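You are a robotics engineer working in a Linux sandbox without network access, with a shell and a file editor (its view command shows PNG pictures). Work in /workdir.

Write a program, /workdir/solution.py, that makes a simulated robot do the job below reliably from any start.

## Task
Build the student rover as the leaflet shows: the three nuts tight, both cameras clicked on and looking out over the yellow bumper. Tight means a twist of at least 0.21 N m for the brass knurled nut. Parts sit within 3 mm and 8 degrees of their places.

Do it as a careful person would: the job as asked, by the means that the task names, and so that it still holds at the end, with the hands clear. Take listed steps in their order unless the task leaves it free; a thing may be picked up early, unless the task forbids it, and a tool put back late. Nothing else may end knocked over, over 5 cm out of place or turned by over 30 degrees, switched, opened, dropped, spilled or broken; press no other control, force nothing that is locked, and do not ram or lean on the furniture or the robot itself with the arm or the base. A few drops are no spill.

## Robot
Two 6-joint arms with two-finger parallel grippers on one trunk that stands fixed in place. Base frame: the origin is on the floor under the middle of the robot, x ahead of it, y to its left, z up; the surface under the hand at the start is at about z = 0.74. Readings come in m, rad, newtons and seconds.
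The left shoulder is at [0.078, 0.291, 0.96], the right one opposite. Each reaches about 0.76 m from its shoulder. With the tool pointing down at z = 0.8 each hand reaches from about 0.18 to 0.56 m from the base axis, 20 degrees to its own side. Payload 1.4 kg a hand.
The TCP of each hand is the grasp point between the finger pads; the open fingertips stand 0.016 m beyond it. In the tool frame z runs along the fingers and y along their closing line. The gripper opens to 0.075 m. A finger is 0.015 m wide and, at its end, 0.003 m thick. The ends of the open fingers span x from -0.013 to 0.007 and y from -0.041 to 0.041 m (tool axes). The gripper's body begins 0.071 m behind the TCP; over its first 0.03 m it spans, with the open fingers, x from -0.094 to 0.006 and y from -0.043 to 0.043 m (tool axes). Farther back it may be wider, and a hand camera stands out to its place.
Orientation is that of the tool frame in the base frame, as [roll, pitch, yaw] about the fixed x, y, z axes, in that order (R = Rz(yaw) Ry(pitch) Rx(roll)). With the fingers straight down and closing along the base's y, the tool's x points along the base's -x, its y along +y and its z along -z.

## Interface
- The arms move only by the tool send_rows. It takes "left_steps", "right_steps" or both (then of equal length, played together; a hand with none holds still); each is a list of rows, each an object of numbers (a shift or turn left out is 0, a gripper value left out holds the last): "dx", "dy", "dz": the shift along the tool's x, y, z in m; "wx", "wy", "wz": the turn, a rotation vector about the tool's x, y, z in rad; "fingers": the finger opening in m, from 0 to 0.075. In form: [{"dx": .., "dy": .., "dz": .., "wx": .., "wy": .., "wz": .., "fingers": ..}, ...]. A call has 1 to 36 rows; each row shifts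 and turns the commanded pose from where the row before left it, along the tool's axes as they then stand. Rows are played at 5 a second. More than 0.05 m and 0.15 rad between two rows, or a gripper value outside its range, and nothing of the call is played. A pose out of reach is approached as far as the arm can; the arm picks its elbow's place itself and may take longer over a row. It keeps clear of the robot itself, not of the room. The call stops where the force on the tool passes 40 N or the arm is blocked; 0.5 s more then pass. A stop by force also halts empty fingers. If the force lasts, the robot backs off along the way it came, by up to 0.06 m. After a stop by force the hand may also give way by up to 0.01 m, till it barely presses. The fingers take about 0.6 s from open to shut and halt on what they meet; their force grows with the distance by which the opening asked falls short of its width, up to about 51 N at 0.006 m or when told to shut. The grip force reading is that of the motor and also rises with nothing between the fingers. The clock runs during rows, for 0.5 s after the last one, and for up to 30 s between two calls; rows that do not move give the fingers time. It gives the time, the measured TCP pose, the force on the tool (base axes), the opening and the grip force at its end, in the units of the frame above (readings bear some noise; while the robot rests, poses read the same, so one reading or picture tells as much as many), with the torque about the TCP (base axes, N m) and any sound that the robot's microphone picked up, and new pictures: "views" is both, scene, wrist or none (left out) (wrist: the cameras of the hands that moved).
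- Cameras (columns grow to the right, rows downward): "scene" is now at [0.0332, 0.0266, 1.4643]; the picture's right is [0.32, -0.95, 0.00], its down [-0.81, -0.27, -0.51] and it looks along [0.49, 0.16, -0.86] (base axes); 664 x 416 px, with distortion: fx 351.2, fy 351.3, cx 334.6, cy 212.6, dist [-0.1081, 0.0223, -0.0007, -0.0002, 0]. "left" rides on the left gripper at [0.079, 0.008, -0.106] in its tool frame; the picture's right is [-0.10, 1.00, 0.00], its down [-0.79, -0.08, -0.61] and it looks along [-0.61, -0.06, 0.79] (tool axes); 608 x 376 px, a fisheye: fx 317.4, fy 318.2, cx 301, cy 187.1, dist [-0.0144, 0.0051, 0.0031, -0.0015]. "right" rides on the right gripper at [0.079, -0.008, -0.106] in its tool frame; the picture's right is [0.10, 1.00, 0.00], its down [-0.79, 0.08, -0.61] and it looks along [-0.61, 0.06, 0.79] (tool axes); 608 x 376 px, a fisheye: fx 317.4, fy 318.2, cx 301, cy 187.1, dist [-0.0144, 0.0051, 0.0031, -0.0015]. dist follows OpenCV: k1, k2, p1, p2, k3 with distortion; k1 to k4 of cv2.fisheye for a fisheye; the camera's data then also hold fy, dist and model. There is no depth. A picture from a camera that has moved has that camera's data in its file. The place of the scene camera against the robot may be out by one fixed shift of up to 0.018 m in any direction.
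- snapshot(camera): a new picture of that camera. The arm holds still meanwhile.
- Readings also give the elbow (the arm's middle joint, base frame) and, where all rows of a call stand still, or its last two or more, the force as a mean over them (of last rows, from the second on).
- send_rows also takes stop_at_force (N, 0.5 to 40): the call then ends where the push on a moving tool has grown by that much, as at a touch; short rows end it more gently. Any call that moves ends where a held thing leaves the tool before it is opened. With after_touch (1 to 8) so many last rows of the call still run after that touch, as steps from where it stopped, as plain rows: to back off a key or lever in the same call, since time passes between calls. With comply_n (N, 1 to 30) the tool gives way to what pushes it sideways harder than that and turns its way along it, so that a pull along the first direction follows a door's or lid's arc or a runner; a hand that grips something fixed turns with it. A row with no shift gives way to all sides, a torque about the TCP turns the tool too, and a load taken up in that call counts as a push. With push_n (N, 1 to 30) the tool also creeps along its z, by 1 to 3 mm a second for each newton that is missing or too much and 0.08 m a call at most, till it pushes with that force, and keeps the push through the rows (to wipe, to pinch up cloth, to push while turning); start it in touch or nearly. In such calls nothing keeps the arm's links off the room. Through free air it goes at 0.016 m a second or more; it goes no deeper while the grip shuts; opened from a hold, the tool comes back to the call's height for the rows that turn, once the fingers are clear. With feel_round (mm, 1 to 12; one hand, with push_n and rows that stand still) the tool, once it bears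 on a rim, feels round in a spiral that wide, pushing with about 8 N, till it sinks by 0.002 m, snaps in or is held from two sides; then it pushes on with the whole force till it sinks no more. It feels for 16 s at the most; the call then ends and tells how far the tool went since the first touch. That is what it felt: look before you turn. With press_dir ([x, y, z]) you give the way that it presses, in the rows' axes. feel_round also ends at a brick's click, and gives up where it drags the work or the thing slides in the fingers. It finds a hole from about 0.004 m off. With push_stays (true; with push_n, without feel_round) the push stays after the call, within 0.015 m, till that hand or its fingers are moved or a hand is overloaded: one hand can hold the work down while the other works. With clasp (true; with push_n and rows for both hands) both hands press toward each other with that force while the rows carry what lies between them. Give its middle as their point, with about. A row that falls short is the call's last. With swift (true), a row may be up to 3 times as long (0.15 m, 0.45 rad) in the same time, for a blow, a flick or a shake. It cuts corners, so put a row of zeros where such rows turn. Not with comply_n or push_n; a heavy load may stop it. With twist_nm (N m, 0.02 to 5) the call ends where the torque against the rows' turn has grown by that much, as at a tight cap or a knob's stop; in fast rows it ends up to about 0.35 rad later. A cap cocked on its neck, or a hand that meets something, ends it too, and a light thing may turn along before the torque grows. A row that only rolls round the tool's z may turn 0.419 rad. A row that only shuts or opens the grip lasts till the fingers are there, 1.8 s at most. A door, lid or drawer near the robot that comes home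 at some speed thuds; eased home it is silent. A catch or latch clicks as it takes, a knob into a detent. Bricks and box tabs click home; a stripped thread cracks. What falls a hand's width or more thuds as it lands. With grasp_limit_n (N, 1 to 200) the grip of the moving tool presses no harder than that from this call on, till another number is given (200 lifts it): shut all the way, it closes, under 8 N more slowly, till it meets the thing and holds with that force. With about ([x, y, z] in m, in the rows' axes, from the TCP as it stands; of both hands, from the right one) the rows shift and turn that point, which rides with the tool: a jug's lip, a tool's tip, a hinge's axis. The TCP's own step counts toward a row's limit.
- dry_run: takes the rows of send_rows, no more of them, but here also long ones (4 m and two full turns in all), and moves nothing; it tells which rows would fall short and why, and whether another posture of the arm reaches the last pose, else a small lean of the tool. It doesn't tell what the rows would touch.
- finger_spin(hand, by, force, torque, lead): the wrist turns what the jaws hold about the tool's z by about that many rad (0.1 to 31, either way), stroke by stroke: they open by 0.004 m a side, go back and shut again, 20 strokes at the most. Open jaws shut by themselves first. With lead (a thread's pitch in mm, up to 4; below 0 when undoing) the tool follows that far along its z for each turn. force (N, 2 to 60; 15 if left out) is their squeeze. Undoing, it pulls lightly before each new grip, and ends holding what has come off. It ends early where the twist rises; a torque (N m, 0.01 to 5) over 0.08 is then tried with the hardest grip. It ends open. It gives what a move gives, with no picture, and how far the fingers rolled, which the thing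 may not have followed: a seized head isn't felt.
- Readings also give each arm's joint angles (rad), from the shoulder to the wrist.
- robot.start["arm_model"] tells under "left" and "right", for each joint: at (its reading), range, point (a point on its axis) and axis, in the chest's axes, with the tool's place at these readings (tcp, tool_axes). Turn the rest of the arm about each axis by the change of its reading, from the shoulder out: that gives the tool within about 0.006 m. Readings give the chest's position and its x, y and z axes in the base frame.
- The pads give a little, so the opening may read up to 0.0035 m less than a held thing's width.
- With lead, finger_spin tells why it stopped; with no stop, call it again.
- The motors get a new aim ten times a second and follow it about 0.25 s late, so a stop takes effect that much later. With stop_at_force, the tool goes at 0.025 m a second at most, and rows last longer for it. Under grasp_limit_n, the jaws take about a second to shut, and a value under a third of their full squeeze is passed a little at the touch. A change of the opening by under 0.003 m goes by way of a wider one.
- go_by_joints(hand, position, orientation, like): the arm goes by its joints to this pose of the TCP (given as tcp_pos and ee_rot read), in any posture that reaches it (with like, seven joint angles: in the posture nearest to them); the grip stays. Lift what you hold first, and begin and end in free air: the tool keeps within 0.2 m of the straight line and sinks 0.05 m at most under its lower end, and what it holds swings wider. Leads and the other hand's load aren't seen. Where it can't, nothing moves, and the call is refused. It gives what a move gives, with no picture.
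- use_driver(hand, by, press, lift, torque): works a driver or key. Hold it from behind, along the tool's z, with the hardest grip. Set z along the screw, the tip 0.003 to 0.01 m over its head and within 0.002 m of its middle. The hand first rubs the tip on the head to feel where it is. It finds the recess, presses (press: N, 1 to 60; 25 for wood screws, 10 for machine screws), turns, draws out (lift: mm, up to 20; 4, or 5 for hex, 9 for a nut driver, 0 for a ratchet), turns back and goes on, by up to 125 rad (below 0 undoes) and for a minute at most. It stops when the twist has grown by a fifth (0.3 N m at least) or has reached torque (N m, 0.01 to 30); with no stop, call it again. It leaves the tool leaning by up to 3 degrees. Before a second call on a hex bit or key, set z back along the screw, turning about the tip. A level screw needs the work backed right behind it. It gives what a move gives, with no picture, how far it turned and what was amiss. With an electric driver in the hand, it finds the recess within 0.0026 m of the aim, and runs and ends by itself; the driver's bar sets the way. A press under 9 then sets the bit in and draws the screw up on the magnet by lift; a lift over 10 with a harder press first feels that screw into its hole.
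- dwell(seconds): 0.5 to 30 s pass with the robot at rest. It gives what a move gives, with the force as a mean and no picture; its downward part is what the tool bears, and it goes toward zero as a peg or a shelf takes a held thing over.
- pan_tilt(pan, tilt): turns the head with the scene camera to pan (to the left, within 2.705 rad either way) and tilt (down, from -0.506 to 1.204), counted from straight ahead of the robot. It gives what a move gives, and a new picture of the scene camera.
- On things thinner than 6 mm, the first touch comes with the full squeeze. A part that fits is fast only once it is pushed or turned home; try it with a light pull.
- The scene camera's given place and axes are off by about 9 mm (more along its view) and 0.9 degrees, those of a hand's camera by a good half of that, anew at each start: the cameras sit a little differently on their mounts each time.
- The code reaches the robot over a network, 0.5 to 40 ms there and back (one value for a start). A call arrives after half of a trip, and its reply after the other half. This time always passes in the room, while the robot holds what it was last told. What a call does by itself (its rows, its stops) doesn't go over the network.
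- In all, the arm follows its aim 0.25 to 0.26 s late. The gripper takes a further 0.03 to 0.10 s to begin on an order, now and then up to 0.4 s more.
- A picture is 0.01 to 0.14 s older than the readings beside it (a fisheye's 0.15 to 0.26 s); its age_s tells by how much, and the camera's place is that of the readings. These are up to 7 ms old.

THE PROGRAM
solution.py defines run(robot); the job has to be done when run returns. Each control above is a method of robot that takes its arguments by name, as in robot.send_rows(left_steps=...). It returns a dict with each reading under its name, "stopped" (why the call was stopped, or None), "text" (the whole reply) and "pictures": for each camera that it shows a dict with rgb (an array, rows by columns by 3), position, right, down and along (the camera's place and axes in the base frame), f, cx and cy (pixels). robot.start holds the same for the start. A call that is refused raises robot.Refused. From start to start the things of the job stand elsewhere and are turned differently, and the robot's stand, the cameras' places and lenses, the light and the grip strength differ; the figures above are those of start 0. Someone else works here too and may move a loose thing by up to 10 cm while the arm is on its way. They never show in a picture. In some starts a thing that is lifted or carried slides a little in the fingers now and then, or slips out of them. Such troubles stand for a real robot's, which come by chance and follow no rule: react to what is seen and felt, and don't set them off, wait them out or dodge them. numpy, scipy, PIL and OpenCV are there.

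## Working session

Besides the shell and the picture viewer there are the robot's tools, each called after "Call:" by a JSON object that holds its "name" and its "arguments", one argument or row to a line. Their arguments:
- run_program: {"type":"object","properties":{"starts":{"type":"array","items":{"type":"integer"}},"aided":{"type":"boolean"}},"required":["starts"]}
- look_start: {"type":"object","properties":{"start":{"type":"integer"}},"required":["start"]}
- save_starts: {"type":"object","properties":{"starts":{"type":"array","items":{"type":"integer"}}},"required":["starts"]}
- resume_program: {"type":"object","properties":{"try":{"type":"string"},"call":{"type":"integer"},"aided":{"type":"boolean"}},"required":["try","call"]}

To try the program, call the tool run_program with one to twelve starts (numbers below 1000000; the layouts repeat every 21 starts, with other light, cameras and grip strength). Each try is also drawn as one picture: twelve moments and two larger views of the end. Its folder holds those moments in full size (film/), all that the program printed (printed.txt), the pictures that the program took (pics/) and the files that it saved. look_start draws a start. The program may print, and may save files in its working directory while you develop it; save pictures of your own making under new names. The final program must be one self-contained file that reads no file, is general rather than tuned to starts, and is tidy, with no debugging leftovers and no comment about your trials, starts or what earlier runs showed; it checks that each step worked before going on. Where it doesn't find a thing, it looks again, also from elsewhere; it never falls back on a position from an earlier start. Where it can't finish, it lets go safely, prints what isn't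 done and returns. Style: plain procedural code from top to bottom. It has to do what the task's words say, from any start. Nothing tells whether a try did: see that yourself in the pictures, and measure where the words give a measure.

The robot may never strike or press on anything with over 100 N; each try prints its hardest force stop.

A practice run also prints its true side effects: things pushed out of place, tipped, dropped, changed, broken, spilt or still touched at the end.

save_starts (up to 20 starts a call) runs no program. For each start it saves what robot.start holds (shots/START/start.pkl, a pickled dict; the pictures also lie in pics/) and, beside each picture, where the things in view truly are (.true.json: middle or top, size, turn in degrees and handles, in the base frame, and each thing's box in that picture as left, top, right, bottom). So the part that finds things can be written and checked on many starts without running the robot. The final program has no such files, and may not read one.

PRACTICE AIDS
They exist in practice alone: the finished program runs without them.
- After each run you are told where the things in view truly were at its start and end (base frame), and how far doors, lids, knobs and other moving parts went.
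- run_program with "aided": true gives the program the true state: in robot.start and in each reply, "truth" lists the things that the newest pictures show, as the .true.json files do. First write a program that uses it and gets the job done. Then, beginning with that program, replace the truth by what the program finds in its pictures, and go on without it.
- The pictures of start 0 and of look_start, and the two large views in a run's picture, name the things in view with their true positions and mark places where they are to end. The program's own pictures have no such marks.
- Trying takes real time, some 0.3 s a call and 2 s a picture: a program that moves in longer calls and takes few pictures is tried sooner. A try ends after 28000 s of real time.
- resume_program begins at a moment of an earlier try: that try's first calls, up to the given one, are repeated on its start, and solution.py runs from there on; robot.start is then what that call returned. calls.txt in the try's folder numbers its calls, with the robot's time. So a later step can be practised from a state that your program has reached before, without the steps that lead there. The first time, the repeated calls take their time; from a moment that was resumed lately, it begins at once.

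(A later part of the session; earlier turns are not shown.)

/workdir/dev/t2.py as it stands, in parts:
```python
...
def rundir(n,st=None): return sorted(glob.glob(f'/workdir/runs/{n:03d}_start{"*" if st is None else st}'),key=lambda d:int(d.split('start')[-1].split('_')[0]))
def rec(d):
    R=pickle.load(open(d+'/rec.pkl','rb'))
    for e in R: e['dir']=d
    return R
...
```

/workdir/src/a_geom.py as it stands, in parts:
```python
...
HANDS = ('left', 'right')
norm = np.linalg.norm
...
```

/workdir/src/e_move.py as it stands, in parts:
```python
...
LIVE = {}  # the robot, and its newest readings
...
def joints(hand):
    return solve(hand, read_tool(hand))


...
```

Call:
{"name": "run_program", "arguments": {
  "starts": [112,113,114,115,116,117,118,119,120,121],
  "aided": true
}}

```text
start 112: the program ran to its end; ended at 2221 s after 1393 calls; force stops 0; side effects: none; picture: runs/024_start112/film.png
truly, at the start (base frame, m): round drive base middle [0.461, 0.235, 0.826], turned -85.0 degrees; blue battery pack middle [0.432, 0.068, 0.755], turned -96.0 degrees; blue battery pack middle [0.456, -0.027, 0.755], turned -104.0 degrees; short black post middle [0.534, 0.02, 0.774], turned -90.0 degrees; long silver post middle [0.586, 0.02, 0.782], turned -90.0 degrees; short black post middle [0.534, -0.03, 0.774], turned -90.0 degrees; long silver post middle [0.586, -0.03, 0.782], turned -90.0 degrees; short black post middle [0.534, -0.08, 0.774], turned -90.0 degrees; long silver post middle [0.586, -0.08, 0.782], turned -90.0 degrees; plywood deck middle [0.363, 0.497, 0.748], turned -84.0 degrees; mini computer middle [0.467, -0.135, 0.754], turned -95.0 degrees; black top deck middle [0.546, 0.476, 0.75], turned -79.0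 degrees; mast rod middle [0.534, -0.13, 0.789], turned -90.0 degrees; mast rod middle [0.586, -0.13, 0.789], turned -90.0 degrees; red crossbar middle [0.297, 0.291, 0.751], turned -107.0 degrees; brass knurled nut middle [0.339, 0.069, 0.748], turned 161.0 degrees
truly, at the end (base frame, m): round drive base middle [0.461, 0.236, 0.826], turned -85.0 degrees; long silver post middle [0.438, 0.158, 0.868], turned -74.0 degrees; plywood deck middle [0.465, 0.237, 0.843], turned -85.0 degrees; black top deck middle [0.464, 0.237, 0.906], turned -85.0 degrees; mast rod middle [0.478, 0.198, 0.951], turned -64.0 degrees; mast rod middle [0.471, 0.277, 0.951], turned -53.0 degrees; red crossbar middle [0.475, 0.237, 0.997], turned -85.0 degrees; brass knurled nut middle [0.519, 0.241, 0.91], turned 85.0 degrees; brass knurled nut middle [0.424, 0.308, 0.91], turned -145.0 degrees; brass knurled nut middle [0.438, 0.158, 0.91], turned 177.0 degrees; stereo camera middle [0.416, 0.232, 0.915], turned -85.0 degrees; white mast camera middle [0.475, 0.237, 1.017], turned -85.0 degrees; yellow cover plate middle [0.44, -0.325, 0.747], turned -90.0 degrees; red spoke plate middle [0.545, -0.47, 0.747], turned -90.0 degrees; black roller middle [0.32, -0.384, 0.756], turned -90.0 degrees; black roller middle [0.32, -0.43, 0.756], turned -90.0 degrees
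computer: dropped on purpose
top deck: dropped on purpose
nut: dropped on purpose
The rover is built.

start 113: the program ran to its end; ended at 1151 s after 639 calls; force stops 0; side effects: none; picture: runs/024_start113/film.png
truly, at the start (base frame, m): round drive base middle [0.494, 0.189, 0.826], turned -90.0 degrees; blue battery pack middle [0.45, 0.045, 0.755], turned -90.0 degrees; blue battery pack middle [0.459, -0.026, 0.755], turned -104.0 degrees; short black post middle [0.534, 0.02, 0.774], turned -90.0 degrees; long silver post middle [0.586, 0.02, 0.782], turned -90.0 degrees; short black post middle [0.534, -0.03, 0.774], turned -90.0 degrees; long silver post middle [0.586, -0.03, 0.782], turned -90.0 degrees; short black post middle [0.534, -0.08, 0.774], turned -90.0 degrees; long silver post middle [0.586, -0.08, 0.782], turned -90.0 degrees; plywood deck middle [0.355, 0.476, 0.748], turned -83.0 degrees; mini computer middle [0.452, -0.153, 0.754], turned -90.0 degrees; black top deck middle [0.527, 0.473, 0.75], turned -88.0 degrees; mast rod middle [0.534, -0.13, 0.789], turned -90.0 degrees; mast rod middle [0.586, -0.13, 0.789], turned -90.0 degrees; red crossbar middle [0.318, 0.278, 0.751], turned -65.0 degrees; brass knurled nut middle [0.297, 0.059, 0.748], turned 163.0 degrees
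truly, at the end (base frame, m): round drive base middle [0.494, 0.189, 0.826], turned -90.0 degrees; blue battery pack middle [0.482, 0.158, 0.81], turned -90.0 degrees; blue battery pack middle [0.482, 0.222, 0.81], turned -90.0 degrees; long silver post middle [0.553, 0.189, 0.869], turned -90.0 degrees; long silver post middle [0.465, 0.264, 0.869], turned -61.0 degrees; short black post middle [0.464, 0.115, 0.815], turned -70.0 degrees; long silver post middle [0.464, 0.114, 0.868], turned -70.0 degrees; plywood deck middle [0.499, 0.19, 0.844], turned -90.0 degrees; mini computer middle [0.391, 0.038, 0.754], turned -29.0 degrees; black top deck middle [0.527, 0.473, 0.75], turned -88.0 degrees; mast rod middle [0.534, -0.13, 0.789], turned -90.0 degrees; mast rod middle [0.586, -0.13, 0.789], turned -90.0 degrees; red crossbar middle [0.318, 0.278, 0.751], turned -65.0 degrees; brass knurled nut middle [0.297, 0.059, 0.748], turned 163.0 degrees; brass knurled nut middle [0.363, -0.021, 0.748], turned -168.0 degrees; brass knurled nut middle [0.366, -0.109, 0.748], turned -167.0 degrees
short post: dropped on purpose
computer: dropped on purpose
computer: no grip takes the computer to its place
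computer: no grip takes the computer to its place
computer: no grip takes the computer to its place
computer: no grip takes the computer to its place
computer: no grip takes the computer to its place
Stopping: the computer could not be fitted
Not done: computer, top deck, nut, nut, nut, black camera, mast, mast, crossbar, white camera

start 114: the program ran to its end; ended at 1275 s after 867 calls; force stops 0; side effects: none; picture: runs/024_start114/film.png
truly, at the start (base frame, m): round drive base middle [0.508, 0.216, 0.826], turned -72.0 degrees; blue battery pack middle [0.438, 0.037, 0.755], turned -96.0 degrees; blue battery pack middle [0.449, -0.021, 0.755], turned -97.0 degrees; short black post middle [0.534, 0.02, 0.774], turned -90.0 degrees; long silver post middle [0.586, 0.02, 0.782], turned -90.0 degrees; short black post middle [0.534, -0.03, 0.774], turned -90.0 degrees; long silver post middle [0.586, -0.03, 0.782], turned -90.0 degrees; short black post middle [0.534, -0.08, 0.774], turned -90.0 degrees; long silver post middle [0.586, -0.08, 0.782], turned -90.0 degrees; plywood deck middle [0.356, 0.523, 0.748], turned -86.0 degrees; mini computer middle [0.428, -0.146, 0.754], turned -100.0 degrees; black top deck middle [0.541, 0.485, 0.75], turned -95.0 degrees; mast rod middle [0.534, -0.13, 0.789], turned -90.0 degrees; mast rod middle [0.586, -0.13, 0.789], turned -90.0 degrees; red crossbar middle [0.314, 0.299, 0.751], turned -104.0 degrees; brass knurled nut middle [0.316, 0.074, 0.748], turned 175.0 degrees
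truly, at the end (base frame, m): round drive base middle [0.509, 0.216, 0.826], turned -72.0 degrees; long silver post middle [0.458, 0.278, 0.868], turned -61.0 degrees; long silver post middle [0.503, 0.136, 0.868], turned -73.0 degrees; plywood deck middle [0.512, 0.217, 0.843], turned -72.0 degrees; mini computer middle [0.501, 0.214, 0.855], turned -73.0 degrees; black top deck middle [0.513, 0.217, 0.906], turned -72.0 degrees; mast rod middle [0.534, -0.13, 0.789], turned -90.0 degrees; mast rod middle [0.586, -0.13, 0.789], turned -90.0 degrees; red crossbar middle [0.314, 0.299, 0.751], turned -104.0 degrees; brass knurled nut middle [0.564, 0.233, 0.912], turned 116.0 degrees; brass knurled nut middle [0.348, -0.018, 0.748], turned 152.0 degrees; brass knurled nut middle [0.342, -0.108, 0.748], turned -174.0 degrees; stereo camera middle [0.29, -0.027, 0.753], turned -74.0 degrees; white mast camera middle [0.326, 0.16, 0.757], turned -110.0 degrees; yellow cover plate middle [0.44, -0.325, 0.747], turned -90.0 degrees; black roller middle [0.32, -0.384, 0.756], turned -90.0 degrees
short post: dropped on purpose
nut: the left arm stopped: out of reach
nut: the left arm stopped: out of reach
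nut: the left arm stopped: out of reach
nut: the left arm stopped: out of reach
nut: the left arm stopped: out of reach
nut: the left arm stopped: out of reach
Stopping: the nut could not be fitted
Not done: nut, nut, nut, black camera, mast, mast, crossbar, white camera

start 115: the program ran to its end; ended at 2124 s after 1324 calls; force stops 0; side effects: none; picture: runs/024_start115/film.png
truly, at the start (base frame, m): round drive base middle [0.463, 0.196, 0.826], turned -94.0 degrees; blue battery pack middle [0.442, 0.044, 0.755], turned -90.0 degrees; blue battery pack middle [0.453, -0.02, 0.755], turned -99.0 degrees; short black post middle [0.534, 0.02, 0.774], turned -90.0 degrees; long silver post middle [0.586, 0.02, 0.782], turned -90.0 degrees; short black post middle [0.534, -0.03, 0.774], turned -90.0 degrees; long silver post middle [0.586, -0.03, 0.782], turned -90.0 degrees; short black post middle [0.534, -0.08, 0.774], turned -90.0 degrees; long silver post middle [0.586, -0.08, 0.782], turned -90.0 degrees; plywood deck middle [0.354, 0.446, 0.748], turned -91.0 degrees; mini computer middle [0.422, -0.11, 0.754], turned -86.0 degrees; black top deck middle [0.526, 0.52, 0.75], turned -92.0 degrees; mast rod middle [0.534, -0.13, 0.789], turned -90.0 degrees; mast rod middle [0.586, -0.13, 0.789], turned -90.0 degrees; red crossbar middle [0.297, 0.267, 0.751], turned -71.0 degrees; brass knurled nut middle [0.308, 0.033, 0.748], turned 156.0 degrees
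truly, at the end (base frame, m): round drive base middle [0.463, 0.196, 0.826], turned -94.0 degrees; short black post middle [0.428, 0.123, 0.815], turned -73.0 degrees; long silver post middle [0.428, 0.123, 0.868], turned -83.0 degrees; plywood deck middle [0.467, 0.196, 0.843], turned -93.0 degrees; black top deck middle [0.467, 0.195, 0.906], turned -94.0 degrees; mast rod middle [0.534, -0.13, 0.789], turned -90.0 degrees; mast rod middle [0.586, -0.13, 0.789], turned -90.0 degrees; red crossbar middle [0.297, 0.267, 0.751], turned -71.0 degrees; brass knurled nut middle [0.437, 0.273, 0.91], turned 17.0 degrees; brass knurled nut middle [0.521, 0.193, 0.91], turned 138.0 degrees; brass knurled nut middle [0.363, -0.075, 0.748], turned -179.0 degrees; stereo camera middle [0.318, -0.068, 0.753], turned -89.0 degrees; white mast camera middle [0.286, 0.159, 0.757], turned -80.0 degrees; yellow cover plate middle [0.44, -0.325, 0.747], turned -90.0 degrees; black roller middle [0.32, -0.384, 0.756], turned -90.0 degrees; black roller middle [0.32, -0.43, 0.756], turned -90.0 degrees
battery: the battery is not where it was
battery: the fingers missed the battery
battery: dropped on purpose
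long post: dropped on purpose
nut: dropped on purpose
nut: the nut is not where it was
nut: the left arm stopped: stopped in row 10 (left hand): the held thing left the tool; the commanded pose is now the measured one
nut: the nut is not where it was
nut: the left arm cannot reach [0.43 0.28 0.94]
nut: the left arm cannot reach [0.44 0.28 0.94]
nut: the left arm cannot reach [0.43 0.28 0.94]
nut: the nut is not where it was
Stopping: the nut could not be fitted
Not done: nut, nut, black camera, mast, mast, crossbar, white camera

start 116: the program ran to its end; ended at 483 s after 333 calls; force stops 5, the hardest at 40 N; side effects: none; picture: runs/024_start116/film.png
truly, at the start (base frame, m): round drive base middle [0.466, 0.231, 0.826], turned -92.0 degrees; blue battery pack middle [0.452, 0.068, 0.755], turned -92.0 degrees; blue battery pack middle [0.444, 0.011, 0.755], turned -96.0 degrees; short black post middle [0.534, 0.02, 0.774], turned -90.0 degrees; long silver post middle [0.586, 0.02, 0.782], turned -90.0 degrees; short black post middle [0.534, -0.03, 0.774], turned -90.0 degrees; long silver post middle [0.586, -0.03, 0.782], turned -90.0 degrees; short black post middle [0.534, -0.08, 0.774], turned -90.0 degrees; long silver post middle [0.586, -0.08, 0.782], turned -90.0 degrees; plywood deck middle [0.346, 0.504, 0.748], turned -85.0 degrees; mini computer middle [0.453, -0.087, 0.754], turned -78.0 degrees; black top deck middle [0.533, 0.521, 0.75], turned -79.0 degrees; mast rod middle [0.534, -0.13, 0.789], turned -90.0 degrees; mast rod middle [0.586, -0.13, 0.789], turned -90.0 degrees; red crossbar middle [0.3, 0.203, 0.751], turned -82.0 degrees; brass knurled nut middle [0.361, 0.034, 0.748], turned -180.0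 degrees
truly, at the end (base frame, m): round drive base middle [0.466, 0.231, 0.826], turned -92.0 degrees; short black post middle [0.525, 0.228, 0.815], turned -83.0 degrees; long silver post middle [0.561, 0.141, 0.748], turned -174.0 degrees; long silver post middle [0.586, -0.03, 0.782], turned -90.0 degrees; short black post middle [0.433, 0.156, 0.815], turned -74.0 degrees; long silver post middle [0.586, -0.08, 0.782], turned -90.0 degrees; plywood deck middle [0.47, 0.23, 0.844], turned -92.0 degrees; mini computer middle [0.453, -0.087, 0.754], turned -78.0 degrees; black top deck middle [0.533, 0.521, 0.75], turned -79.0 degrees; mast rod middle [0.534, -0.13, 0.789], turned -90.0 degrees; mast rod middle [0.586, -0.13, 0.789], turned -90.0 degrees; red crossbar middle [0.3, 0.203, 0.751], turned -82.0 degrees; brass knurled nut middle [0.361, 0.034, 0.748], turned -180.0 degrees; brass knurled nut middle [0.365, -0.025, 0.748], turned 155.0 degrees; brass knurled nut middle [0.345, -0.086, 0.748], turned 164.0 degrees; stereo camera middle [0.307, -0.009, 0.753], turned -89.0 degrees
long post: dropped on purpose
long post: the left arm stopped: stopped in row 5 (left hand): the force on the tool passed its limit at 40 N (the readings are from after the stop); the commanded pose is now the measured one
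long post: the left arm stopped: stopped in row 6 (left hand): the force on the tool passed its limit at 40 N (the readings are from after the stop); the commanded pose is now the measured one
long post: the left arm stopped: stopped in row 6 (left hand): the force on the tool passed its limit at 40 N (the readings are from after the stop); the commanded pose is now the measured one
long post: the left arm stopped: stopped in row 6 (left hand): the force on the tool passed its limit at 40 N (the readings are from after the stop); the commanded pose is now the measured one
long post: the left arm stopped: stopped in row 5 (left hand): the force on the tool passed its limit at 40 N (the readings are from after the stop); the commanded pose is now the measured one
Stopping: the long post could not be fitted
Not done: long post, long post, long post, computer, top deck, nut, nut, nut, black camera, mast, mast, crossbar, white camera

start 117: the program ran to its end; ended at 1566 s after 963 calls; force stops 0; side effects: none; picture: runs/024_start117/film.png
truly, at the start (base frame, m): round drive base middle [0.481, 0.195, 0.826], turned -92.0 degrees; blue battery pack middle [0.456, 0.033, 0.755], turned -87.0 degrees; blue battery pack middle [0.461, -0.029, 0.755], turned -89.0 degrees; short black post middle [0.534, 0.02, 0.774], turned -90.0 degrees; long silver post middle [0.586, 0.02, 0.782], turned -90.0 degrees; short black post middle [0.534, -0.03, 0.774], turned -90.0 degrees; long silver post middle [0.586, -0.03, 0.782], turned -90.0 degrees; short black post middle [0.534, -0.08, 0.774], turned -90.0 degrees; long silver post middle [0.586, -0.08, 0.782], turned -90.0 degrees; plywood deck middle [0.354, 0.438, 0.748], turned -89.0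 degrees; mini computer middle [0.414, -0.155, 0.754], turned -86.0 degrees; black top deck middle [0.54, 0.497, 0.75], turned -87.0 degrees; mast rod middle [0.534, -0.13, 0.789], turned -90.0 degrees; mast rod middle [0.586, -0.13, 0.789], turned -90.0 degrees; red crossbar middle [0.304, 0.197, 0.751], turned -116.0 degrees; brass knurled nut middle [0.376, 0.041, 0.748], turned -176.0 degrees
truly, at the end (base frame, m): round drive base middle [0.481, 0.195, 0.826], turned -92.0 degrees; long silver post middle [0.538, 0.193, 0.869], turned -144.0 degrees; long silver post middle [0.454, 0.271, 0.868], turned 177.0 degrees; short black post middle [0.447, 0.121, 0.815], turned -72.0 degrees; long silver post middle [0.448, 0.121, 0.868], turned -83.0 degrees; plywood deck middle [0.485, 0.195, 0.844], turned -92.0 degrees; mini computer middle [0.412, -0.123, 0.754], turned -125.0 degrees; black top deck middle [0.54, 0.497, 0.75], turned -87.0 degrees; mast rod middle [0.534, -0.13, 0.789], turned -90.0 degrees; mast rod middle [0.586, -0.13, 0.789], turned -90.0 degrees; red crossbar middle [0.304, 0.197, 0.751], turned -116.0 degrees; brass knurled nut middle [0.376, 0.041, 0.748], turned -176.0 degrees; brass knurled nut middle [0.389, -0.027, 0.748], turned -153.0 degrees; brass knurled nut middle [0.344, -0.097, 0.748], turned -177.0 degrees; stereo camera middle [0.302, -0.015, 0.753], turned -72.0 degrees; white mast camera middle [0.29, 0.087, 0.757], turned -77.0 degrees
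long post: dropped on purpose
long post: dropped on purpose
long post: the rover is not where it was
long post: the long post did not go in
computer: dropped on purpose
computer: no grip takes the computer to its place
computer: no grip takes the computer to its place
computer: no grip takes the computer to its place
computer: no grip takes the computer to its place
computer: no grip takes the computer to its place
Stopping: the computer could not be fitted
Not done: computer, top deck, nut, nut, nut, black camera, mast, mast, crossbar, white camera

start 118: the program ran to its end; ended at 2124 s after 1398 calls; force stops 0; side effects: none; picture: runs/024_start118/film.png
truly, at the start (base frame, m): round drive base middle [0.52, 0.232, 0.826], turned -94.0 degrees; blue battery pack middle [0.441, 0.048, 0.755], turned -88.0 degrees; blue battery pack middle [0.455, -0.023, 0.755], turned -98.0 degrees; short black post middle [0.534, 0.02, 0.774], turned -90.0 degrees; long silver post middle [0.586, 0.02, 0.782], turned -90.0 degrees; short black post middle [0.534, -0.03, 0.774], turned -90.0 degrees; long silver post middle [0.586, -0.03, 0.782], turned -90.0 degrees; short black post middle [0.534, -0.08, 0.774], turned -90.0 degrees; long silver post middle [0.586, -0.08, 0.782], turned -90.0 degrees; plywood deck middle [0.359, 0.501, 0.748], turned -82.0 degrees; mini computer middle [0.466, -0.153, 0.754], turned -91.0 degrees; black top deck middle [0.538, 0.468, 0.75], turned -88.0 degrees; mast rod middle [0.534, -0.13, 0.789], turned -90.0 degrees; mast rod middle [0.586, -0.13, 0.789], turned -90.0 degrees; red crossbar middle [0.359, 0.226, 0.751], turned -81.0 degrees; brass knurled nut middle [0.359, 0.038, 0.748], turned 177.0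 degrees
truly, at the end (base frame, m): round drive base middle [0.52, 0.232, 0.826], turned -94.0 degrees; short black post middle [0.484, 0.159, 0.815], turned -64.0 degrees; long silver post middle [0.485, 0.159, 0.868], turned -63.0 degrees; plywood deck middle [0.524, 0.231, 0.843], turned -94.0 degrees; black top deck middle [0.525, 0.231, 0.906], turned -94.0 degrees; mast rod middle [0.532, 0.19, 0.951], turned -63.0 degrees; mast rod middle [0.538, 0.27, 0.951], turned -55.0 degrees; red crossbar middle [0.535, 0.23, 0.997], turned -94.0 degrees; brass knurled nut middle [0.484, 0.159, 0.91], turned 178.0 degrees; brass knurled nut middle [0.496, 0.309, 0.91], turned -141.0 degrees; brass knurled nut middle [0.578, 0.228, 0.91], turned -164.0 degrees; stereo camera middle [0.477, 0.235, 0.915], turned -95.0 degrees; white mast camera middle [0.535, 0.23, 1.017], turned -94.0 degrees; yellow cover plate middle [0.44, -0.325, 0.747], turned -90.0 degrees; red spoke plate middle [0.545, -0.47, 0.747], turned -90.0 degrees; black roller middle [0.32, -0.384, 0.756], turned -90.0 degrees
short post: dropped on purpose
battery: dropped on purpose
nut: the left arm stopped: stopped in row 5 (left hand): the held thing left the tool; the commanded pose is now the measured one
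nut: dropped on purpose
The rover is built.

start 119: the program ran to its end; ended at 2440 s after 1500 calls; force stops 0; side effects: none; picture: runs/024_start119/film.png
truly, at the start (base frame, m): round drive base middle [0.453, 0.205, 0.826], turned -88.0 degrees; blue battery pack middle [0.439, 0.039, 0.755], turned -95.0 degrees; blue battery pack middle [0.438, -0.02, 0.755], turned -91.0 degrees; short black post middle [0.534, 0.02, 0.774], turned -90.0 degrees; long silver post middle [0.586, 0.02, 0.782], turned -90.0 degrees; short black post middle [0.534, -0.03, 0.774], turned -90.0 degrees; long silver post middle [0.586, -0.03, 0.782], turned -90.0 degrees; short black post middle [0.534, -0.08, 0.774], turned -90.0 degrees; long silver post middle [0.586, -0.08, 0.782], turned -90.0 degrees; plywood deck middle [0.361, 0.515, 0.748], turned -83.0 degrees; mini computer middle [0.461, -0.12, 0.754], turned -82.0 degrees; black top deck middle [0.54, 0.503, 0.75], turned -82.0 degrees; mast rod middle [0.534, -0.13, 0.789], turned -90.0 degrees; mast rod middle [0.586, -0.13, 0.789], turned -90.0 degrees; red crossbar middle [0.295, 0.29, 0.751], turned -71.0 degrees; brass knurled nut middle [0.37, 0.032, 0.748], turned -171.0 degrees
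truly, at the end (base frame, m): round drive base middle [0.453, 0.205, 0.826], turned -88.0 degrees; blue battery pack middle [0.442, 0.173, 0.81], turned 92.0 degrees; blue battery pack middle [0.44, 0.237, 0.81], turned -89.0 degrees; short black post middle [0.421, 0.279, 0.815], turned -48.0 degrees; long silver post middle [0.422, 0.279, 0.868], turned -59.0 degrees; short black post middle [0.425, 0.129, 0.815], turned -69.0 degrees; long silver post middle [0.426, 0.13, 0.868], turned -78.0 degrees; plywood deck middle [0.458, 0.205, 0.843], turned -88.0 degrees; mini computer middle [0.445, 0.205, 0.855], turned -88.0 degrees; black top deck middle [0.458, 0.205, 0.906], turned -88.0 degrees; mast rod middle [0.469, 0.166, 0.951], turned -68.0 degrees; mast rod middle [0.467, 0.246, 0.951], turned -56.0 degrees; red crossbar middle [0.329, 0.032, 0.749], turned -156.0 degrees; brass knurled nut middle [0.511, 0.207, 0.91], turned -161.0 degrees; brass knurled nut middle [0.425, 0.129, 0.91], turned 163.0 degrees; brass knurled nut middle [0.421, 0.279, 0.91], turned -138.0 degrees
plywood deck: dropped on purpose
nut: dropped on purpose
crossbar: dropped on purpose
crossbar: the crossbar is not where it was
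crossbar: the crossbar is not where it was
crossbar: the fingers missed the crossbar
crossbar: the crossbar is not where it was
crossbar: the fingers missed the crossbar
Stopping: the crossbar could not be fitted
Not done: crossbar, white camera

start 120: the program ran to its end; ended at 1998 s after 1172 calls; force stops 0; side effects: none; picture: runs/024_start120/film.png
truly, at the start (base frame, m): round drive base middle [0.471, 0.23, 0.826], turned -103.0 degrees; blue battery pack middle [0.452, 0.064, 0.755], turned -93.0 degrees; blue battery pack middle [0.457, -0.001, 0.755], turned -101.0 degrees; short black post middle [0.534, 0.02, 0.774], turned -90.0 degrees; long silver post middle [0.586, 0.02, 0.782], turned -90.0 degrees; short black post middle [0.534, -0.03, 0.774], turned -90.0 degrees; long silver post middle [0.586, -0.03, 0.782], turned -90.0 degrees; short black post middle [0.534, -0.08, 0.774], turned -90.0 degrees; long silver post middle [0.586, -0.08, 0.782], turned -90.0 degrees; plywood deck middle [0.342, 0.502, 0.748], turned -86.0 degrees; mini computer middle [0.466, -0.081, 0.754], turned -95.0 degrees; black top deck middle [0.537, 0.493, 0.75], turned -92.0 degrees; mast rod middle [0.534, -0.13, 0.789], turned -90.0 degrees; mast rod middle [0.586, -0.13, 0.789], turned -90.0 degrees; red crossbar middle [0.288, 0.289, 0.751], turned -103.0 degrees; brass knurled nut middle [0.359, 0.041, 0.748], turned -168.0 degrees
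truly, at the end (base frame, m): round drive base middle [0.471, 0.23, 0.826], turned -103.0 degrees; long silver post middle [0.459, 0.31, 0.868], turned -53.0 degrees; short black post middle [0.425, 0.164, 0.815], turned -71.0 degrees; long silver post middle [0.425, 0.164, 0.868], turned -73.0 degrees; plywood deck middle [0.475, 0.23, 0.843], turned -103.0 degrees; mini computer middle [0.463, 0.232, 0.855], turned -103.0 degrees; black top deck middle [0.475, 0.229, 0.906], turned -103.0 degrees; mast rod middle [0.534, -0.13, 0.789], turned -90.0 degrees; mast rod middle [0.586, -0.13, 0.789], turned -90.0 degrees; red crossbar middle [0.288, 0.289, 0.751], turned -103.0 degrees; brass knurled nut middle [0.459, 0.31, 0.91], turned -151.0 degrees; brass knurled nut middle [0.528, 0.217, 0.91], turned -151.0 degrees; brass knurled nut middle [0.425, 0.164, 0.91], turned -141.0 degrees; stereo camera middle [0.36, 0.048, 0.753], turned 173.0 degrees; white mast camera middle [0.307, 0.108, 0.757], turned -89.0 degrees; yellow cover plate middle [0.44, -0.325, 0.747], turned -90.0 degrees
nut: dropped on purpose
black camera: dropped on purpose
black camera: no grip takes the black camera to its place
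black camera: no grip takes the black camera to its place
black camera: no grip takes the black camera to its place
black camera: no grip takes the black camera to its place
black camera: no grip takes the black camera to its place
Stopping: the black camera could not be fitted
Not done: black camera, mast, mast, crossbar, white camera

start 121: the program ran to its end; ended at 969 s after 679 calls; force stops 0; side effects: rt long is still touched; picture: runs/024_start121/film.png
truly, at the start (base frame, m): round drive base middle [0.465, 0.252, 0.826], turned -89.0 degrees; blue battery pack middle [0.458, 0.083, 0.755], turned -91.0 degrees; blue battery pack middle [0.451, -0.009, 0.755], turned -102.0 degrees; short black post middle [0.534, 0.02, 0.774], turned -90.0 degrees; long silver post middle [0.586, 0.02, 0.782], turned -90.0 degrees; short black post middle [0.534, -0.03, 0.774], turned -90.0 degrees; long silver post middle [0.586, -0.03, 0.782], turned -90.0 degrees; short black post middle [0.534, -0.08, 0.774], turned -90.0 degrees; long silver post middle [0.586, -0.08, 0.782], turned -90.0 degrees; plywood deck middle [0.343, 0.495, 0.748], turned -90.0 degrees; mini computer middle [0.435, -0.121, 0.754], turned -110.0 degrees; black top deck middle [0.523, 0.492, 0.75], turned -91.0 degrees; mast rod middle [0.534, -0.13, 0.789], turned -90.0 degrees; mast rod middle [0.586, -0.13, 0.789], turned -90.0 degrees; red crossbar middle [0.291, 0.251, 0.751], turned -103.0 degrees; brass knurled nut middle [0.354, 0.096, 0.748], turned -177.0 degrees
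truly, at the end (base frame, m): round drive base middle [0.465, 0.252, 0.826], turned -89.0 degrees; blue battery pack middle [0.453, 0.22, 0.81], turned 91.0 degrees; long silver post middle [0.524, 0.253, 0.869], turned -58.0 degrees; long silver post middle [0.434, 0.326, 0.868], turned -93.0 degrees; short black post middle [0.437, 0.176, 0.815], turned -69.0 degrees; long silver post middle [0.435, 0.178, 0.96], turned -4.0 degrees; plywood deck middle [0.47, 0.252, 0.844], turned -89.0 degrees; mini computer middle [0.435, -0.121, 0.754], turned -110.0 degrees; black top deck middle [0.523, 0.492, 0.75], turned -91.0 degrees; mast rod middle [0.534, -0.13, 0.789], turned -90.0 degrees; mast rod middle [0.586, -0.13, 0.789], turned -90.0 degrees; red crossbar middle [0.291, 0.251, 0.751], turned -103.0 degrees; brass knurled nut middle [0.354, 0.096, 0.748], turned -177.0 degrees; brass knurled nut middle [0.381, 0.038, 0.748], turned -162.0 degrees; brass knurled nut middle [0.343, -0.103, 0.748], turned -180.0 degrees; stereo camera middle [0.289, -0.028, 0.753], turned -102.0 degrees
short post: dropped on purpose
long post: dropped on purpose
long post: dropped on purpose
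long post: the long post does not sit in its place
long post: the left arm stopped: out of reach
long post: the right arm stopped: out of reach
long post: the right arm stopped: out of reach
long post: the left arm stopped: out of reach
Stopping: the long post could not be fitted
The hands are not clear: the left arm stopped: out of reach
Not done: long post, computer, top deck, nut, nut, nut, black camera, mast, mast, crossbar, white camera
```

```bash
cd /workdir && cat > dev/stops.py <<'E'
import sys; sys.argv[0]='n.py'
exec(open('/workdir/dev/t2.py').read())
import re
for d in rundir(int(sys.argv[1])):
    for e in rec(d):
        if e['what']=='call':
            r=e['reply']
            if r.get('stopped') or 'out of reach' in r['text']:
                h='right' if 'right hand' in r['text'] else 'left'
                print(d[-3:],e['call'],e['name'],[l[:190] for l in r['text'].split('\n') if 'stopped' in l or 'reach' in l],r[h+'_tcp_pos'],'aim',e['aim'][h])
E
python3 dev/stops.py 24; cat dev/n.py dev/v.py
```

```text
114 838 send_rows ['left hand out of reach, approached as far as the arm can: row 20 (row 20: joint 4 at its end (1 is at the shoulder); short by 0.003 m and 0.07 rad)'] [0.5577, 0.2436, 0.9456] aim [-0.04  1.08  0.35  1.72  0.43  1.46]
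114 842 send_rows ['left hand out of reach, approached as far as the arm can: row 2 (row 2: joint 4 at its end (1 is at the shoulder); short by 0.01 m and 0.0 rad)'] [0.5547, 0.2441, 0.9416] aim [-0.05  1.05  0.28  1.54  0.44  1.36]
114 846 send_rows ['left hand out of reach, approached as far as the arm can: row 2 (row 2: joint 4 at its end (1 is at the shoulder); short by 0.01 m and 0.0 rad)'] [0.5516, 0.2438, 0.9413] aim [-0.05  1.05  0.28  1.54  0.44  1.38]
114 850 send_rows ['left hand out of reach, approached as far as the arm can: row 2 (row 2: joint 4 at its end (1 is at the shoulder); short by 0.01 m and 0.0 rad)'] [0.5473, 0.2441, 0.9411] aim [-0.05  1.06  0.28  1.54  0.45  1.38]
114 854 send_rows ['left hand out of reach, approached as far as the arm can: row 2 (row 2: joint 4 at its end (1 is at the shoulder); short by 0.011 m and 0.0 rad)'] [0.5373, 0.2442, 0.9408] aim [-0.05  1.    0.4   1.54  0.45  1.38]
114 858 send_rows ['left hand out of reach, approached as far as the arm can: row 1 (row 1: joint 4 at its end (1 is at the shoulder); short by 0.004 m and 0.035 rad)'] [0.529, 0.2441, 0.9418] aim [-0.05  0.94  0.51  1.54  0.45  1.38]
115 1002 send_rows ['stopped in row 10 (left hand): the held thing left the tool; the commanded pose is now the measured one'] [0.3535, 0.0882, 0.9655] aim [-0.06  0.49  1.33  1.21  0.04  0.05]
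116 308 send_rows ['stopped in row 5 (left hand): the force on the tool passed its limit at 40 N (the readings are from after the stop); the commanded pose is now the measured one'] [0.5762, 0.1096, 0.7774] aim [-0.46  1.46  0.35  1.19 -0.17  0.94]
116 312 send_rows ['stopped in row 6 (left hand): the force on the tool passed its limit at 40 N (the readings are from after the stop); the commanded pose is now the measured one'] [0.5627, 0.1127, 0.7864] aim [-0.48  1.37  0.4   1.21 -0.2   0.93]
116 316 send_rows ['stopped in row 6 (left hand): the force on the tool passed its limit at 40 N (the readings are from after the stop); the commanded pose is now the measured one'] [0.5608, 0.1123, 0.81] aim [-0.48  1.38  0.29  1.33 -0.19  0.93]
116 320 send_rows ['stopped in row 6 (left hand): the force on the tool passed its limit at 40 N (the readings are from after the stop); the commanded pose is now the measured one'] [0.5632, 0.1103, 0.8286] aim [-0.48  1.33  0.32  1.34 -0.19  0.93]
116 324 send_rows ['stopped in row 5 (left hand): the force on the tool passed its limit at 40 N (the readings are from after the stop); the commanded pose is now the measured one'] [0.5595, 0.1118, 0.8243] aim [-0.48  1.32  0.28  1.4  -0.19  0.93]
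118 689 send_rows ['stopped in row 5 (left hand): the held thing left the tool; the commanded pose is now the measured one'] [0.5813, 0.2222, 0.9483] aim [-0.04  0.94  0.67  1.29  0.53  0.99]
121 660 send_rows ['left hand out of reach, approached as far as the arm can: row 4 (row 4: the arm would meet the other arm; short by 0.006 m and 0.0 rad)'] [0.4322, 0.168, 0.9662] aim [-0.64  0.38  1.69  1.01 -0.49  1.64]
121 668 send_rows ['right hand out of reach, approached as far as the arm can: row 1 (row 1: the arm would meet the other arm; short by 0.003 m and 0.052 rad)'] [0.3246, 0.0036, 1.0018] aim [-0.28 -0.09  1.52  0.73 -0.05  0.05]
121 675 send_rows ['right hand out of reach, approached as far as the arm can: row 4 (row 4: the arm would meet the other arm; short by 0.003 m and 0.017 rad)'] [0.3248, 0.0039, 1.0279] aim [ 0.77  0.1   1.63  0.78 -0.27 -0.25]
121 677 send_rows ['left hand out of reach, approached as far as the arm can: row 2 (row 2: the arm would meet the other arm; short by 0.012 m and 0.017 rad)'] [0.431, 0.1697, 0.9881] aim [-0.64  0.31  1.5   1.24 -0.49  1.64]
121 679 send_rows ['left hand out of reach, approached as far as the arm can: row 1 (row 1: the arm would meet the other arm; short by 0.006 m and 0.0 rad)'] [0.4312, 0.1699, 0.9882] aim [-0.64  0.31  1.5   1.24 -0.49  1.64]
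exec(open('/workdir/dev/t2.py').read())
import re
n,st=int(sys.argv[1]),int(sys.argv[2]); a,b=(int(sys.argv[4]),int(sys.argv[5])) if len(sys.argv)>4 else (0,1e9)
for e in rec(rundir(n,st)[0]):
    if e['what']=='note' and re.search(sys.argv[3],e['text']) and a<=e['call']<=b: print(e['call'],re.sub(r'\[ ','[',re.sub(' +',' ',re.sub(r'\[[^\]]*\]',lambda m:re.sub(r'(\.\d)\d',r'\1',m.group(0)),e['text']))))
# v.py run start calls... : overlays of measure calls
exec(open('/workdir/dev/t2.py').read())
import re
a=[x for x in sys.argv[1:] if '=' not in x]; o=dict(s=2,pad=110,n=4,draw=1,pre=0,gam=.7); o.update({x.split('=')[0]:eval(x.split('=')[1]) for x in sys.argv if '=' in x})
ims=[]; n,st=int(a[0]),int(a[1]); R=rec(rundir(n,st)[0])
if os.path.exists('/tmp/m.png'): os.remove('/tmp/m.png')
for c in a[2:]:
    if ':' in c: st,c=c.split(':'); R=rec(rundir(n,int(st))[0])
    e=[e for e in R if e['what']=='measure' and e['call']<=int(c)][-1]; setstate(e['before' if o['pre'] else 'after'])
    V=views_of(e); h=V[0]['frame'].split()[0]
    for k,v in enumerate(V):
        z=1 if k==0 else 2
        ims.append(lab(overlay(v,[n for r in e['args'][1] for n in things(r)],o['s']*z,carry(POSE[h],(0,0,.015)) if o['pad'] and h in POSE else False,pad=o['pad']/z,draw=o['draw'],gam=o['gam']),e['call']))
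mont(ims,o['n'])
```

```bash
cd /workdir && python3 dev/n.py 24 114 . 700 845 | cut -c1-170 | grep -v "^[0-9]* load" | tail -62
```

```text
701 end 140 0.08 23.2 26.8 [-24.0, 0.1, -0.2]
706 stroke 140 [-0.4 0.1 3.7] 0.55 0.78 [1.5 1.1 1.9 -5.1 1.4 1.2 ]
710 end 140 0.13 26.4 26.9 [-10.5, -0.1, -1.0]
715 stroke 140 [-0.5 0.1 3.2] 0.57 0.79 [0.4 0.6 1.1 -3.4 8.3 6.2]
717 end 140 0.1 25.6 26.5 [-10.4, -0.2, -0.3]
722 stroke 140 [-0.4 0.1 2.7] 0.55 0.79 [0.8 1.5 1.7 -5.2 5.0 -1.5]
728 end 140 0.1 25.9 26.7 [-9.9, 0.6, -0.5]
733 stroke 140 [-0.4 0.1 2.2] 0.55 0.78 [-1.0 1.1 1.5 -6.1 8.2 -0.7]
739 end 140 0.06 41.5 0.0 [-10.4, -1.4, -5.3]
744 stroke 140 [-0.2 0.0 2.2 ] 0.57 0.81 [12.5 3.6 13.9 1.7 -64.3 12.3]
750 end 140 0.03 41.8 0.0 [-6.4, -0.2, -1.6]
755 stroke 140 [-0.3 0.0 2.2] 0.57 0.8 [20.0 9.0 10.7 11.7 -89.4 25.3]
761 end 140 0.04 1.7 0.0 [-8.4, -0.9, -4.4]
766 stroke 140 [-0.3 0.0 2.1] 0.57 0.8 [22.5 -6.5 8.5 -33.2 -103.3 54.1]
772 end 140 0.08 41.6 0.0 [-14.8, -1.4, -5.7]
777 stroke 140 [0.2 -0.1 2.4] 0.63 0.81 [16.5 -18.6 2.6 -57.0 -79.0 6.6]
783 end 140 -0.05 41.8 0.0 [-7.3, -1.8, 2.2]
788 stroke 140 [0.1 -0.0 2.4] 0.53 0.79 [-11.0 -18.9 -1.5 -58.7 36.1 -11.9]
794 end 140 0.04 41.1 0.0 [-10.5, -0.6, -2.0]
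799 stroke 140 [0.0 0.0 2.6] 0.44 0.78 [-27.5 1.0 -2.6 0.6 119.2 -19.7]
805 end 140 0.06 0.1 0.0 [-12.3, -0.8, -2.6]
810 stroke 140 [-0.2 -0.0 2.2] 0.55 0.8 [-8.7 27.7 -0.6 61.4 52.2 22.6]
816 end 140 0.07 11.2 0.0 [-9.1, -0.6, -2.3]
821 stroke 140 [-0.4 0.0 2.0] 0.58 0.81 [23.6 -1.4 10.4 -23.7 -104.4 16.5]
827 end 140 0.02 41.9 0.0 [-9.3, -1.6, -4.3]
832 stroke 140 [-0.3 0.1 2. ] 0.59 0.8 [13.2 -23.3 0.6 -73.6 -65.2 12.5]
838 TROUBLE nut#0 the left arm stopped: out of reach ['tighten', 'stroke', 'swing', 'steer', 'g', 'steer', 'play', 'check_stop']
842 TROUBLE nut#0 the left arm stopped: out of reach ['withdraw', 'steer', 'g', 'steer', 'play', 'check_stop']
```

```bash
cd /workdir && python3 dev/n.py 24 116 . 270 330 | cut -c1-200; python3 dev/v.py 24 116 303 307 pad=0 s=1 n=2
```

```text
274 at grip [-0.5 0.1 0.0 -10.3 -4.0 -8.9 ]
277 gripped 14.8 60.1 0.63 [2.3 0.0 0.2 6.5 -10.0 4.5]
278 CHECK picked long post#0 cpu 49 real 558
278 insert 0.34
279 DROP long post#0 [534.3 209.5 920.4]
280 TROUBLE long post#0 dropped on purpose ['insert', 'travel', 'steer']
290 REFIND long post#0 False True [-535.3 -209.4]
301 SEEK long post#0 [0.5 0.2] 3 True 13.94 0.66 [563. 164.5 748.0] 90.36
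301 PLAN long post#0 7.21 left 16 l90 p-5 y-81 p-5 y30 to l90 0.31 0.35
304 WIDE left [4.0 -4.7 -0.3 -5.9 1.2 -4.0]
304 pick look long post#0 0.86 0.86 [-4.9 2.0 -1.1 8.1 2.3 1.3]
307 pick look long post#0 0.89 0.89 [-9.2 2.7 4.1 4.5 -9.8 -2.2]
308 TROUBLE long post#0 the left arm stopped: stopped in row 5 (left hand): the force on the tool passed its limit at 40 N (the readings are from after the stop); the commanded pose is now the measure
312 TROUBLE long post#0 the left arm stopped: stopped in row 6 (left hand): the force on the tool passed its limit at 40 N (the readings are from after the stop); the commanded pose is now the measure
316 TROUBLE long post#0 the left arm stopped: stopped in row 6 (left hand): the force on the tool passed its limit at 40 N (the readings are from after the stop); the commanded pose is now the measure
320 TROUBLE long post#0 the left arm stopped: stopped in row 6 (left hand): the force on the tool passed its limit at 40 N (the readings are from after the stop); the commanded pose is now the measure
324 TROUBLE long post#0 the left arm stopped: stopped in row 5 (left hand): the force on the tool passed its limit at 40 N (the readings are from after the stop); the commanded pose is now the measure
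```

View /tmp/m.png

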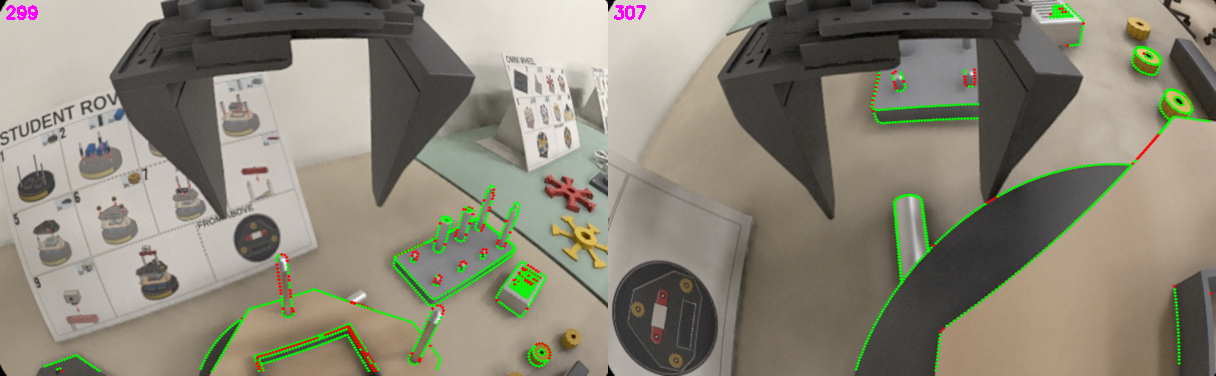

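```bash
cd /workdir && cat > /tmp/q.py <<'E'
import sys; sys.argv[0]='n.py'
exec(open('/workdir/dev/t2.py').read())
D=[]
for n in (21,24):
  for d in rundir(n):
    cur=None; m={}
    for e in rec(d):
        if e['what']=='note' and e['text'].startswith('PLAN'): cur=e['text'][5:18]
        if e['what']=='call':
            r=e['reply']; LIVE.update(r)
            for h in HANDS:
                q=joints(h); D.append((q[2],norm(r[h+'_contact_force'])))
                if q[2]<.72: m[cur,h[0]]=min(m.get((cur,h[0]),9),round(q[2],2))
    print(d[-3:],m)
D=np.array(D)
for a in np.arange(.3,1.1,.05):
    s=D[(D[:,0]>=a)&(D[:,0]<a+.05),1]
    if len(s): print('%.2f'%a,len(s),np.percentile(s,[50,90,100]))
for e in rec(rundir(24,114)[0]):
    if e['what']=='call' and 718<=e['call']<=746:
        LIVE.update(e['reply']); print(e['call'],e['name'][:4],np.round(e['aim']['left'],3),np.round(joints('left'),3),np.array(LIVE['left_joint angles']),LIVE['left_contact_force'],LIVE['left_width'])
E
python3 /tmp/q.py
```

```text
100 {}
101 {}
102 {('nut#0 1.33 le', 'l'): np.float64(0.63)}
103 {('nut#0 2.29 le', 'l'): np.float64(0.61)}
104 {('nut#0 1.33 le', 'l'): np.float64(0.68)}
105 {}
106 {('battery#1 4.0', 'l'): np.float64(0.63), ('nut#0 1.71 le', 'l'): np.float64(0.64)}
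107 {('nut#0 1.83 le', 'l'): np.float64(0.7)}
108 {('nut#0 1.54 le', 'l'): np.float64(0.66)}
109 {('nut#0 2.01 le', 'l'): np.float64(0.61)}
110 {}
111 {}
112 {('top deck 1.54', 'l'): np.float64(0.32)}
113 {}
114 {('short post#1 ', 'l'): np.float64(0.31), ('nut#0 1.63 le', 'l'): np.float64(0.37)}
115 {('battery#0 3.8', 'l'): np.float64(0.61)}
116 {('long post#0 7', 'l'): np.float64(0.47)}
117 {('long post#0 1', 'l'): np.float64(0.7)}
118 {('short post#1 ', 'l'): np.float64(0.7), ('battery#0 2.9', 'l'): np.float64(0.71), ('nut#0 2.21 le', 'l'): np.float64(0.56), ('white camera ', 'r'): np.float64(0.69)}
119 {('nut#1 0.96 le', 'l'): np.float64(0.72)}
120 {('nut#0 1.18 le', 'l'): np.float64(0.72)}
121 {('short post#1 ', 'l'): np.float64(0.69), ('long post#1 2', 'l'): np.float64(0.62)}
0.30 5 [6.14 6.71 6.86]
0.35 2 [7.44 9.16 9.59]
0.40 1 [11.76 11.76 11.76]
0.45 24 [ 8.9  14.62 24.  ]
0.50 11 [ 6.6   9.53 10.63]
0.55 18 [ 6.08 11.45 16.11]
0.60 116 [ 7.63 11.81 15.92]
0.65 254 [ 8.62 12.51 14.2 ]
0.70 352 [ 7.65 12.47 14.7 ]
0.75 513 [ 7.77 12.25 15.29]
0.80 760 [ 6.35 11.78 14.41]
0.85 561 [ 4.21 11.22 14.19]
0.90 757 [ 3.92 10.47 13.52]
0.95 958 [ 3.85 10.29 15.28]
1.00 929 [ 3.75  9.9  13.5 ]
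1.05 952 [ 3.88  9.88 14.4 ]
718 send [-0.07  0.95  0.63  1.39  0.41  1.26] [-0.07  0.95  0.63  1.39  0.4   1.26] [ 0.07  0.95  0.    0.62  1.4   1.17 -1.26] [7.4, 0.3, 3.2] 0.0265
719 send [-0.07  0.95  0.63  1.39  0.41  1.26] [-0.07  0.95  0.63  1.39  0.41  1.26] [ 0.07  0.95  0.    0.63  1.39  1.17 -1.26] [-1.2, 0.7, -1.1] 0.0395
720 send [-0.19  0.96  0.64  1.37 -0.4  -1.25] [-0.18  0.93  0.67  1.34 -0.38 -1.23] [0.18 0.93 0.   0.67 1.34 1.95 1.23] [-10.1, 3.6, -2.3] 0.0395
721 go_b [-0.19  0.96  0.64  1.37 -0.4  -1.25] [-0.18  0.93  0.67  1.35 -0.38 -1.23] [0.18 0.93 0.   0.67 1.35 1.95 1.23] [-10.5, 3.2, -2.9] 0.0395
723 send [-0.19  0.93  0.67  1.35 -0.39 -1.25] [-0.19  0.93  0.67  1.35 -0.39 -1.25] [0.19 0.93 0.   0.67 1.35 1.96 1.25] [-6.8, 2.0, -1.5] 0.0395
724 send [-0.19  0.93  0.68  1.35 -0.39 -1.26] [-0.19  0.93  0.69  1.35 -0.39 -1.26] [0.19 0.93 0.   0.68 1.35 1.96 1.26] [5.1, -1.5, 2.1] 0.0394
725 send [-0.19  0.93  0.68  1.35 -0.39 -1.26] [-0.19  0.93  0.68  1.35 -0.39 -1.26] [0.19 0.93 0.   0.69 1.35 1.96 1.26] [11.0, -2.5, 4.6] 0.0395
726 send [-0.19  0.93  0.68  1.35 -0.39 -1.25] [-0.19  0.92  0.7   1.33 -0.39 -1.25] [0.19 0.92 0.   0.69 1.34 1.96 1.25] [-5.5, 0.3, -1.2] 0.0395
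727 send [-0.19  0.92  0.7   1.34 -0.39 -1.25] [-0.19  0.92  0.69  1.34 -0.39 -1.25] [0.19 0.92 0.   0.69 1.34 1.96 1.25] [10.4, -2.1, 5.0] 0.0268
728 send [-0.06  0.97  0.62  1.4   0.43  1.28] [-0.06  0.96  0.62  1.4   0.41  1.26] [ 0.06  0.96  0.    0.62  1.4   1.16 -1.26] [-9.9, 0.6, -0.5] 0.0267
729 send [-0.06  0.95  0.62  1.4   0.41  1.26] [-0.06  0.96  0.61  1.41  0.41  1.26] [ 0.06  0.96  0.    0.61  1.41  1.16 -1.26] [-5.5, 0.0, -0.5] 0.0267
730 send [-0.06  0.95  0.62  1.4   0.41  1.26] [-0.06  0.96  0.6   1.41  0.41  1.26] [ 0.06  0.96  0.    0.61  1.41  1.16 -1.26] [0.7, -0.4, -0.1] 0.0396
731 send [-0.19  0.95  0.65  1.36 -0.4  -1.25] [-0.19  0.92  0.69  1.33 -0.38 -1.23] [0.18 0.92 0.   0.69 1.33 1.95 1.23] [-10.7, 2.5, -2.9] 0.0396
732 go_b [-0.19  0.95  0.65  1.36 -0.4  -1.25] [-0.19  0.92  0.69  1.34 -0.38 -1.24] [0.18 0.92 0.   0.68 1.34 1.95 1.24] [-11.0, 2.9, -2.5] 0.0396
734 send [-0.19  0.92  0.69  1.33 -0.39 -1.25] [-0.19  0.93  0.69  1.34 -0.39 -1.25] [0.19 0.93 0.   0.69 1.34 1.96 1.25] [1.6, -0.8, -1.1] 0.0396
735 send [-0.19  0.92  0.68  1.34 -0.39 -1.26] [-0.19  0.92  0.68  1.34 -0.39 -1.26] [0.19 0.92 0.   0.68 1.34 1.96 1.26] [-2.7, -0.2, -0.6] 0.0396
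736 send [-0.19  0.92  0.69  1.34 -0.39 -1.25] [-0.19  0.93  0.65  1.35 -0.39 -1.25] [0.19 0.93 0.   0.65 1.35 1.96 1.25] [-8.9, 2.8, -2.3] 0.0396
737 send [-0.19  0.94  0.66  1.35 -0.38 -1.24] [-0.19  0.95  0.61  1.37 -0.38 -1.24] [0.19 0.95 0.   0.61 1.38 1.95 1.24] [1.5, -0.9, 2.0] 0.0396
738 send [-0.19  0.94  0.61  1.38 -0.38 -1.24] [-0.19  0.94  0.59  1.38 -0.39 -1.24] [0.19 0.95 0.   0.59 1.39 1.96 1.24] [-0.3, -0.2, 0.9] 0.0
739 send [-0.07  1.03  0.45  1.53  0.44  1.28] [-0.07  1.02  0.44  1.39  0.43  1.26] [ 0.07  1.02  0.    0.44  1.38  1.14 -1.26] [-10.4, -1.4, -5.3] 0.0
740 send [-0.07  1.02  0.44  1.39  0.43  1.26] [-0.07  1.04  0.38  1.34  0.43  1.26] [ 0.07  1.05  0.    0.36  1.35  1.14 -1.27] [-4.7, -0.8, -2.3] 0.0
741 send [-0.07  1.02  0.44  1.39  0.43  1.26] [-0.07  1.05  0.37  1.35  0.44  1.27] [ 0.07  1.04  0.    0.38  1.35  1.14 -1.26] [-9.1, -0.5, -3.0] 0.013
742 send [-0.19  0.95  0.66  1.36 -0.4  -1.25] [-0.18  0.91  0.67  1.3  -0.4  -1.23] [0.18 0.92 0.   0.66 1.3  1.97 1.23] [-10.0, 4.1, -0.4] 0.0129
743 go_b [-0.19  0.95  0.66  1.36 -0.4  -1.25] [-0.18  0.92  0.66  1.32 -0.41 -1.24] [0.18 0.92 0.   0.66 1.31 1.98 1.24] [-9.6, 4.2, -0.2] 0.0129
745 send [-0.19  0.93  0.68  1.34 -0.38 -1.22] [-0.18  0.91  0.67  1.31 -0.4  -1.21] [0.18 0.91 0.   0.67 1.31 1.97 1.21] [-10.7, 1.8, -1.1] 0.0129
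746 send [-0.19  0.92  0.69  1.33 -0.38 -1.21] [-0.18  0.9   0.69  1.31 -0.39 -1.21] [0.18 0.9  0.   0.68 1.31 1.96 1.21] [-1.6, 0.9, 0.7] 0.013
```

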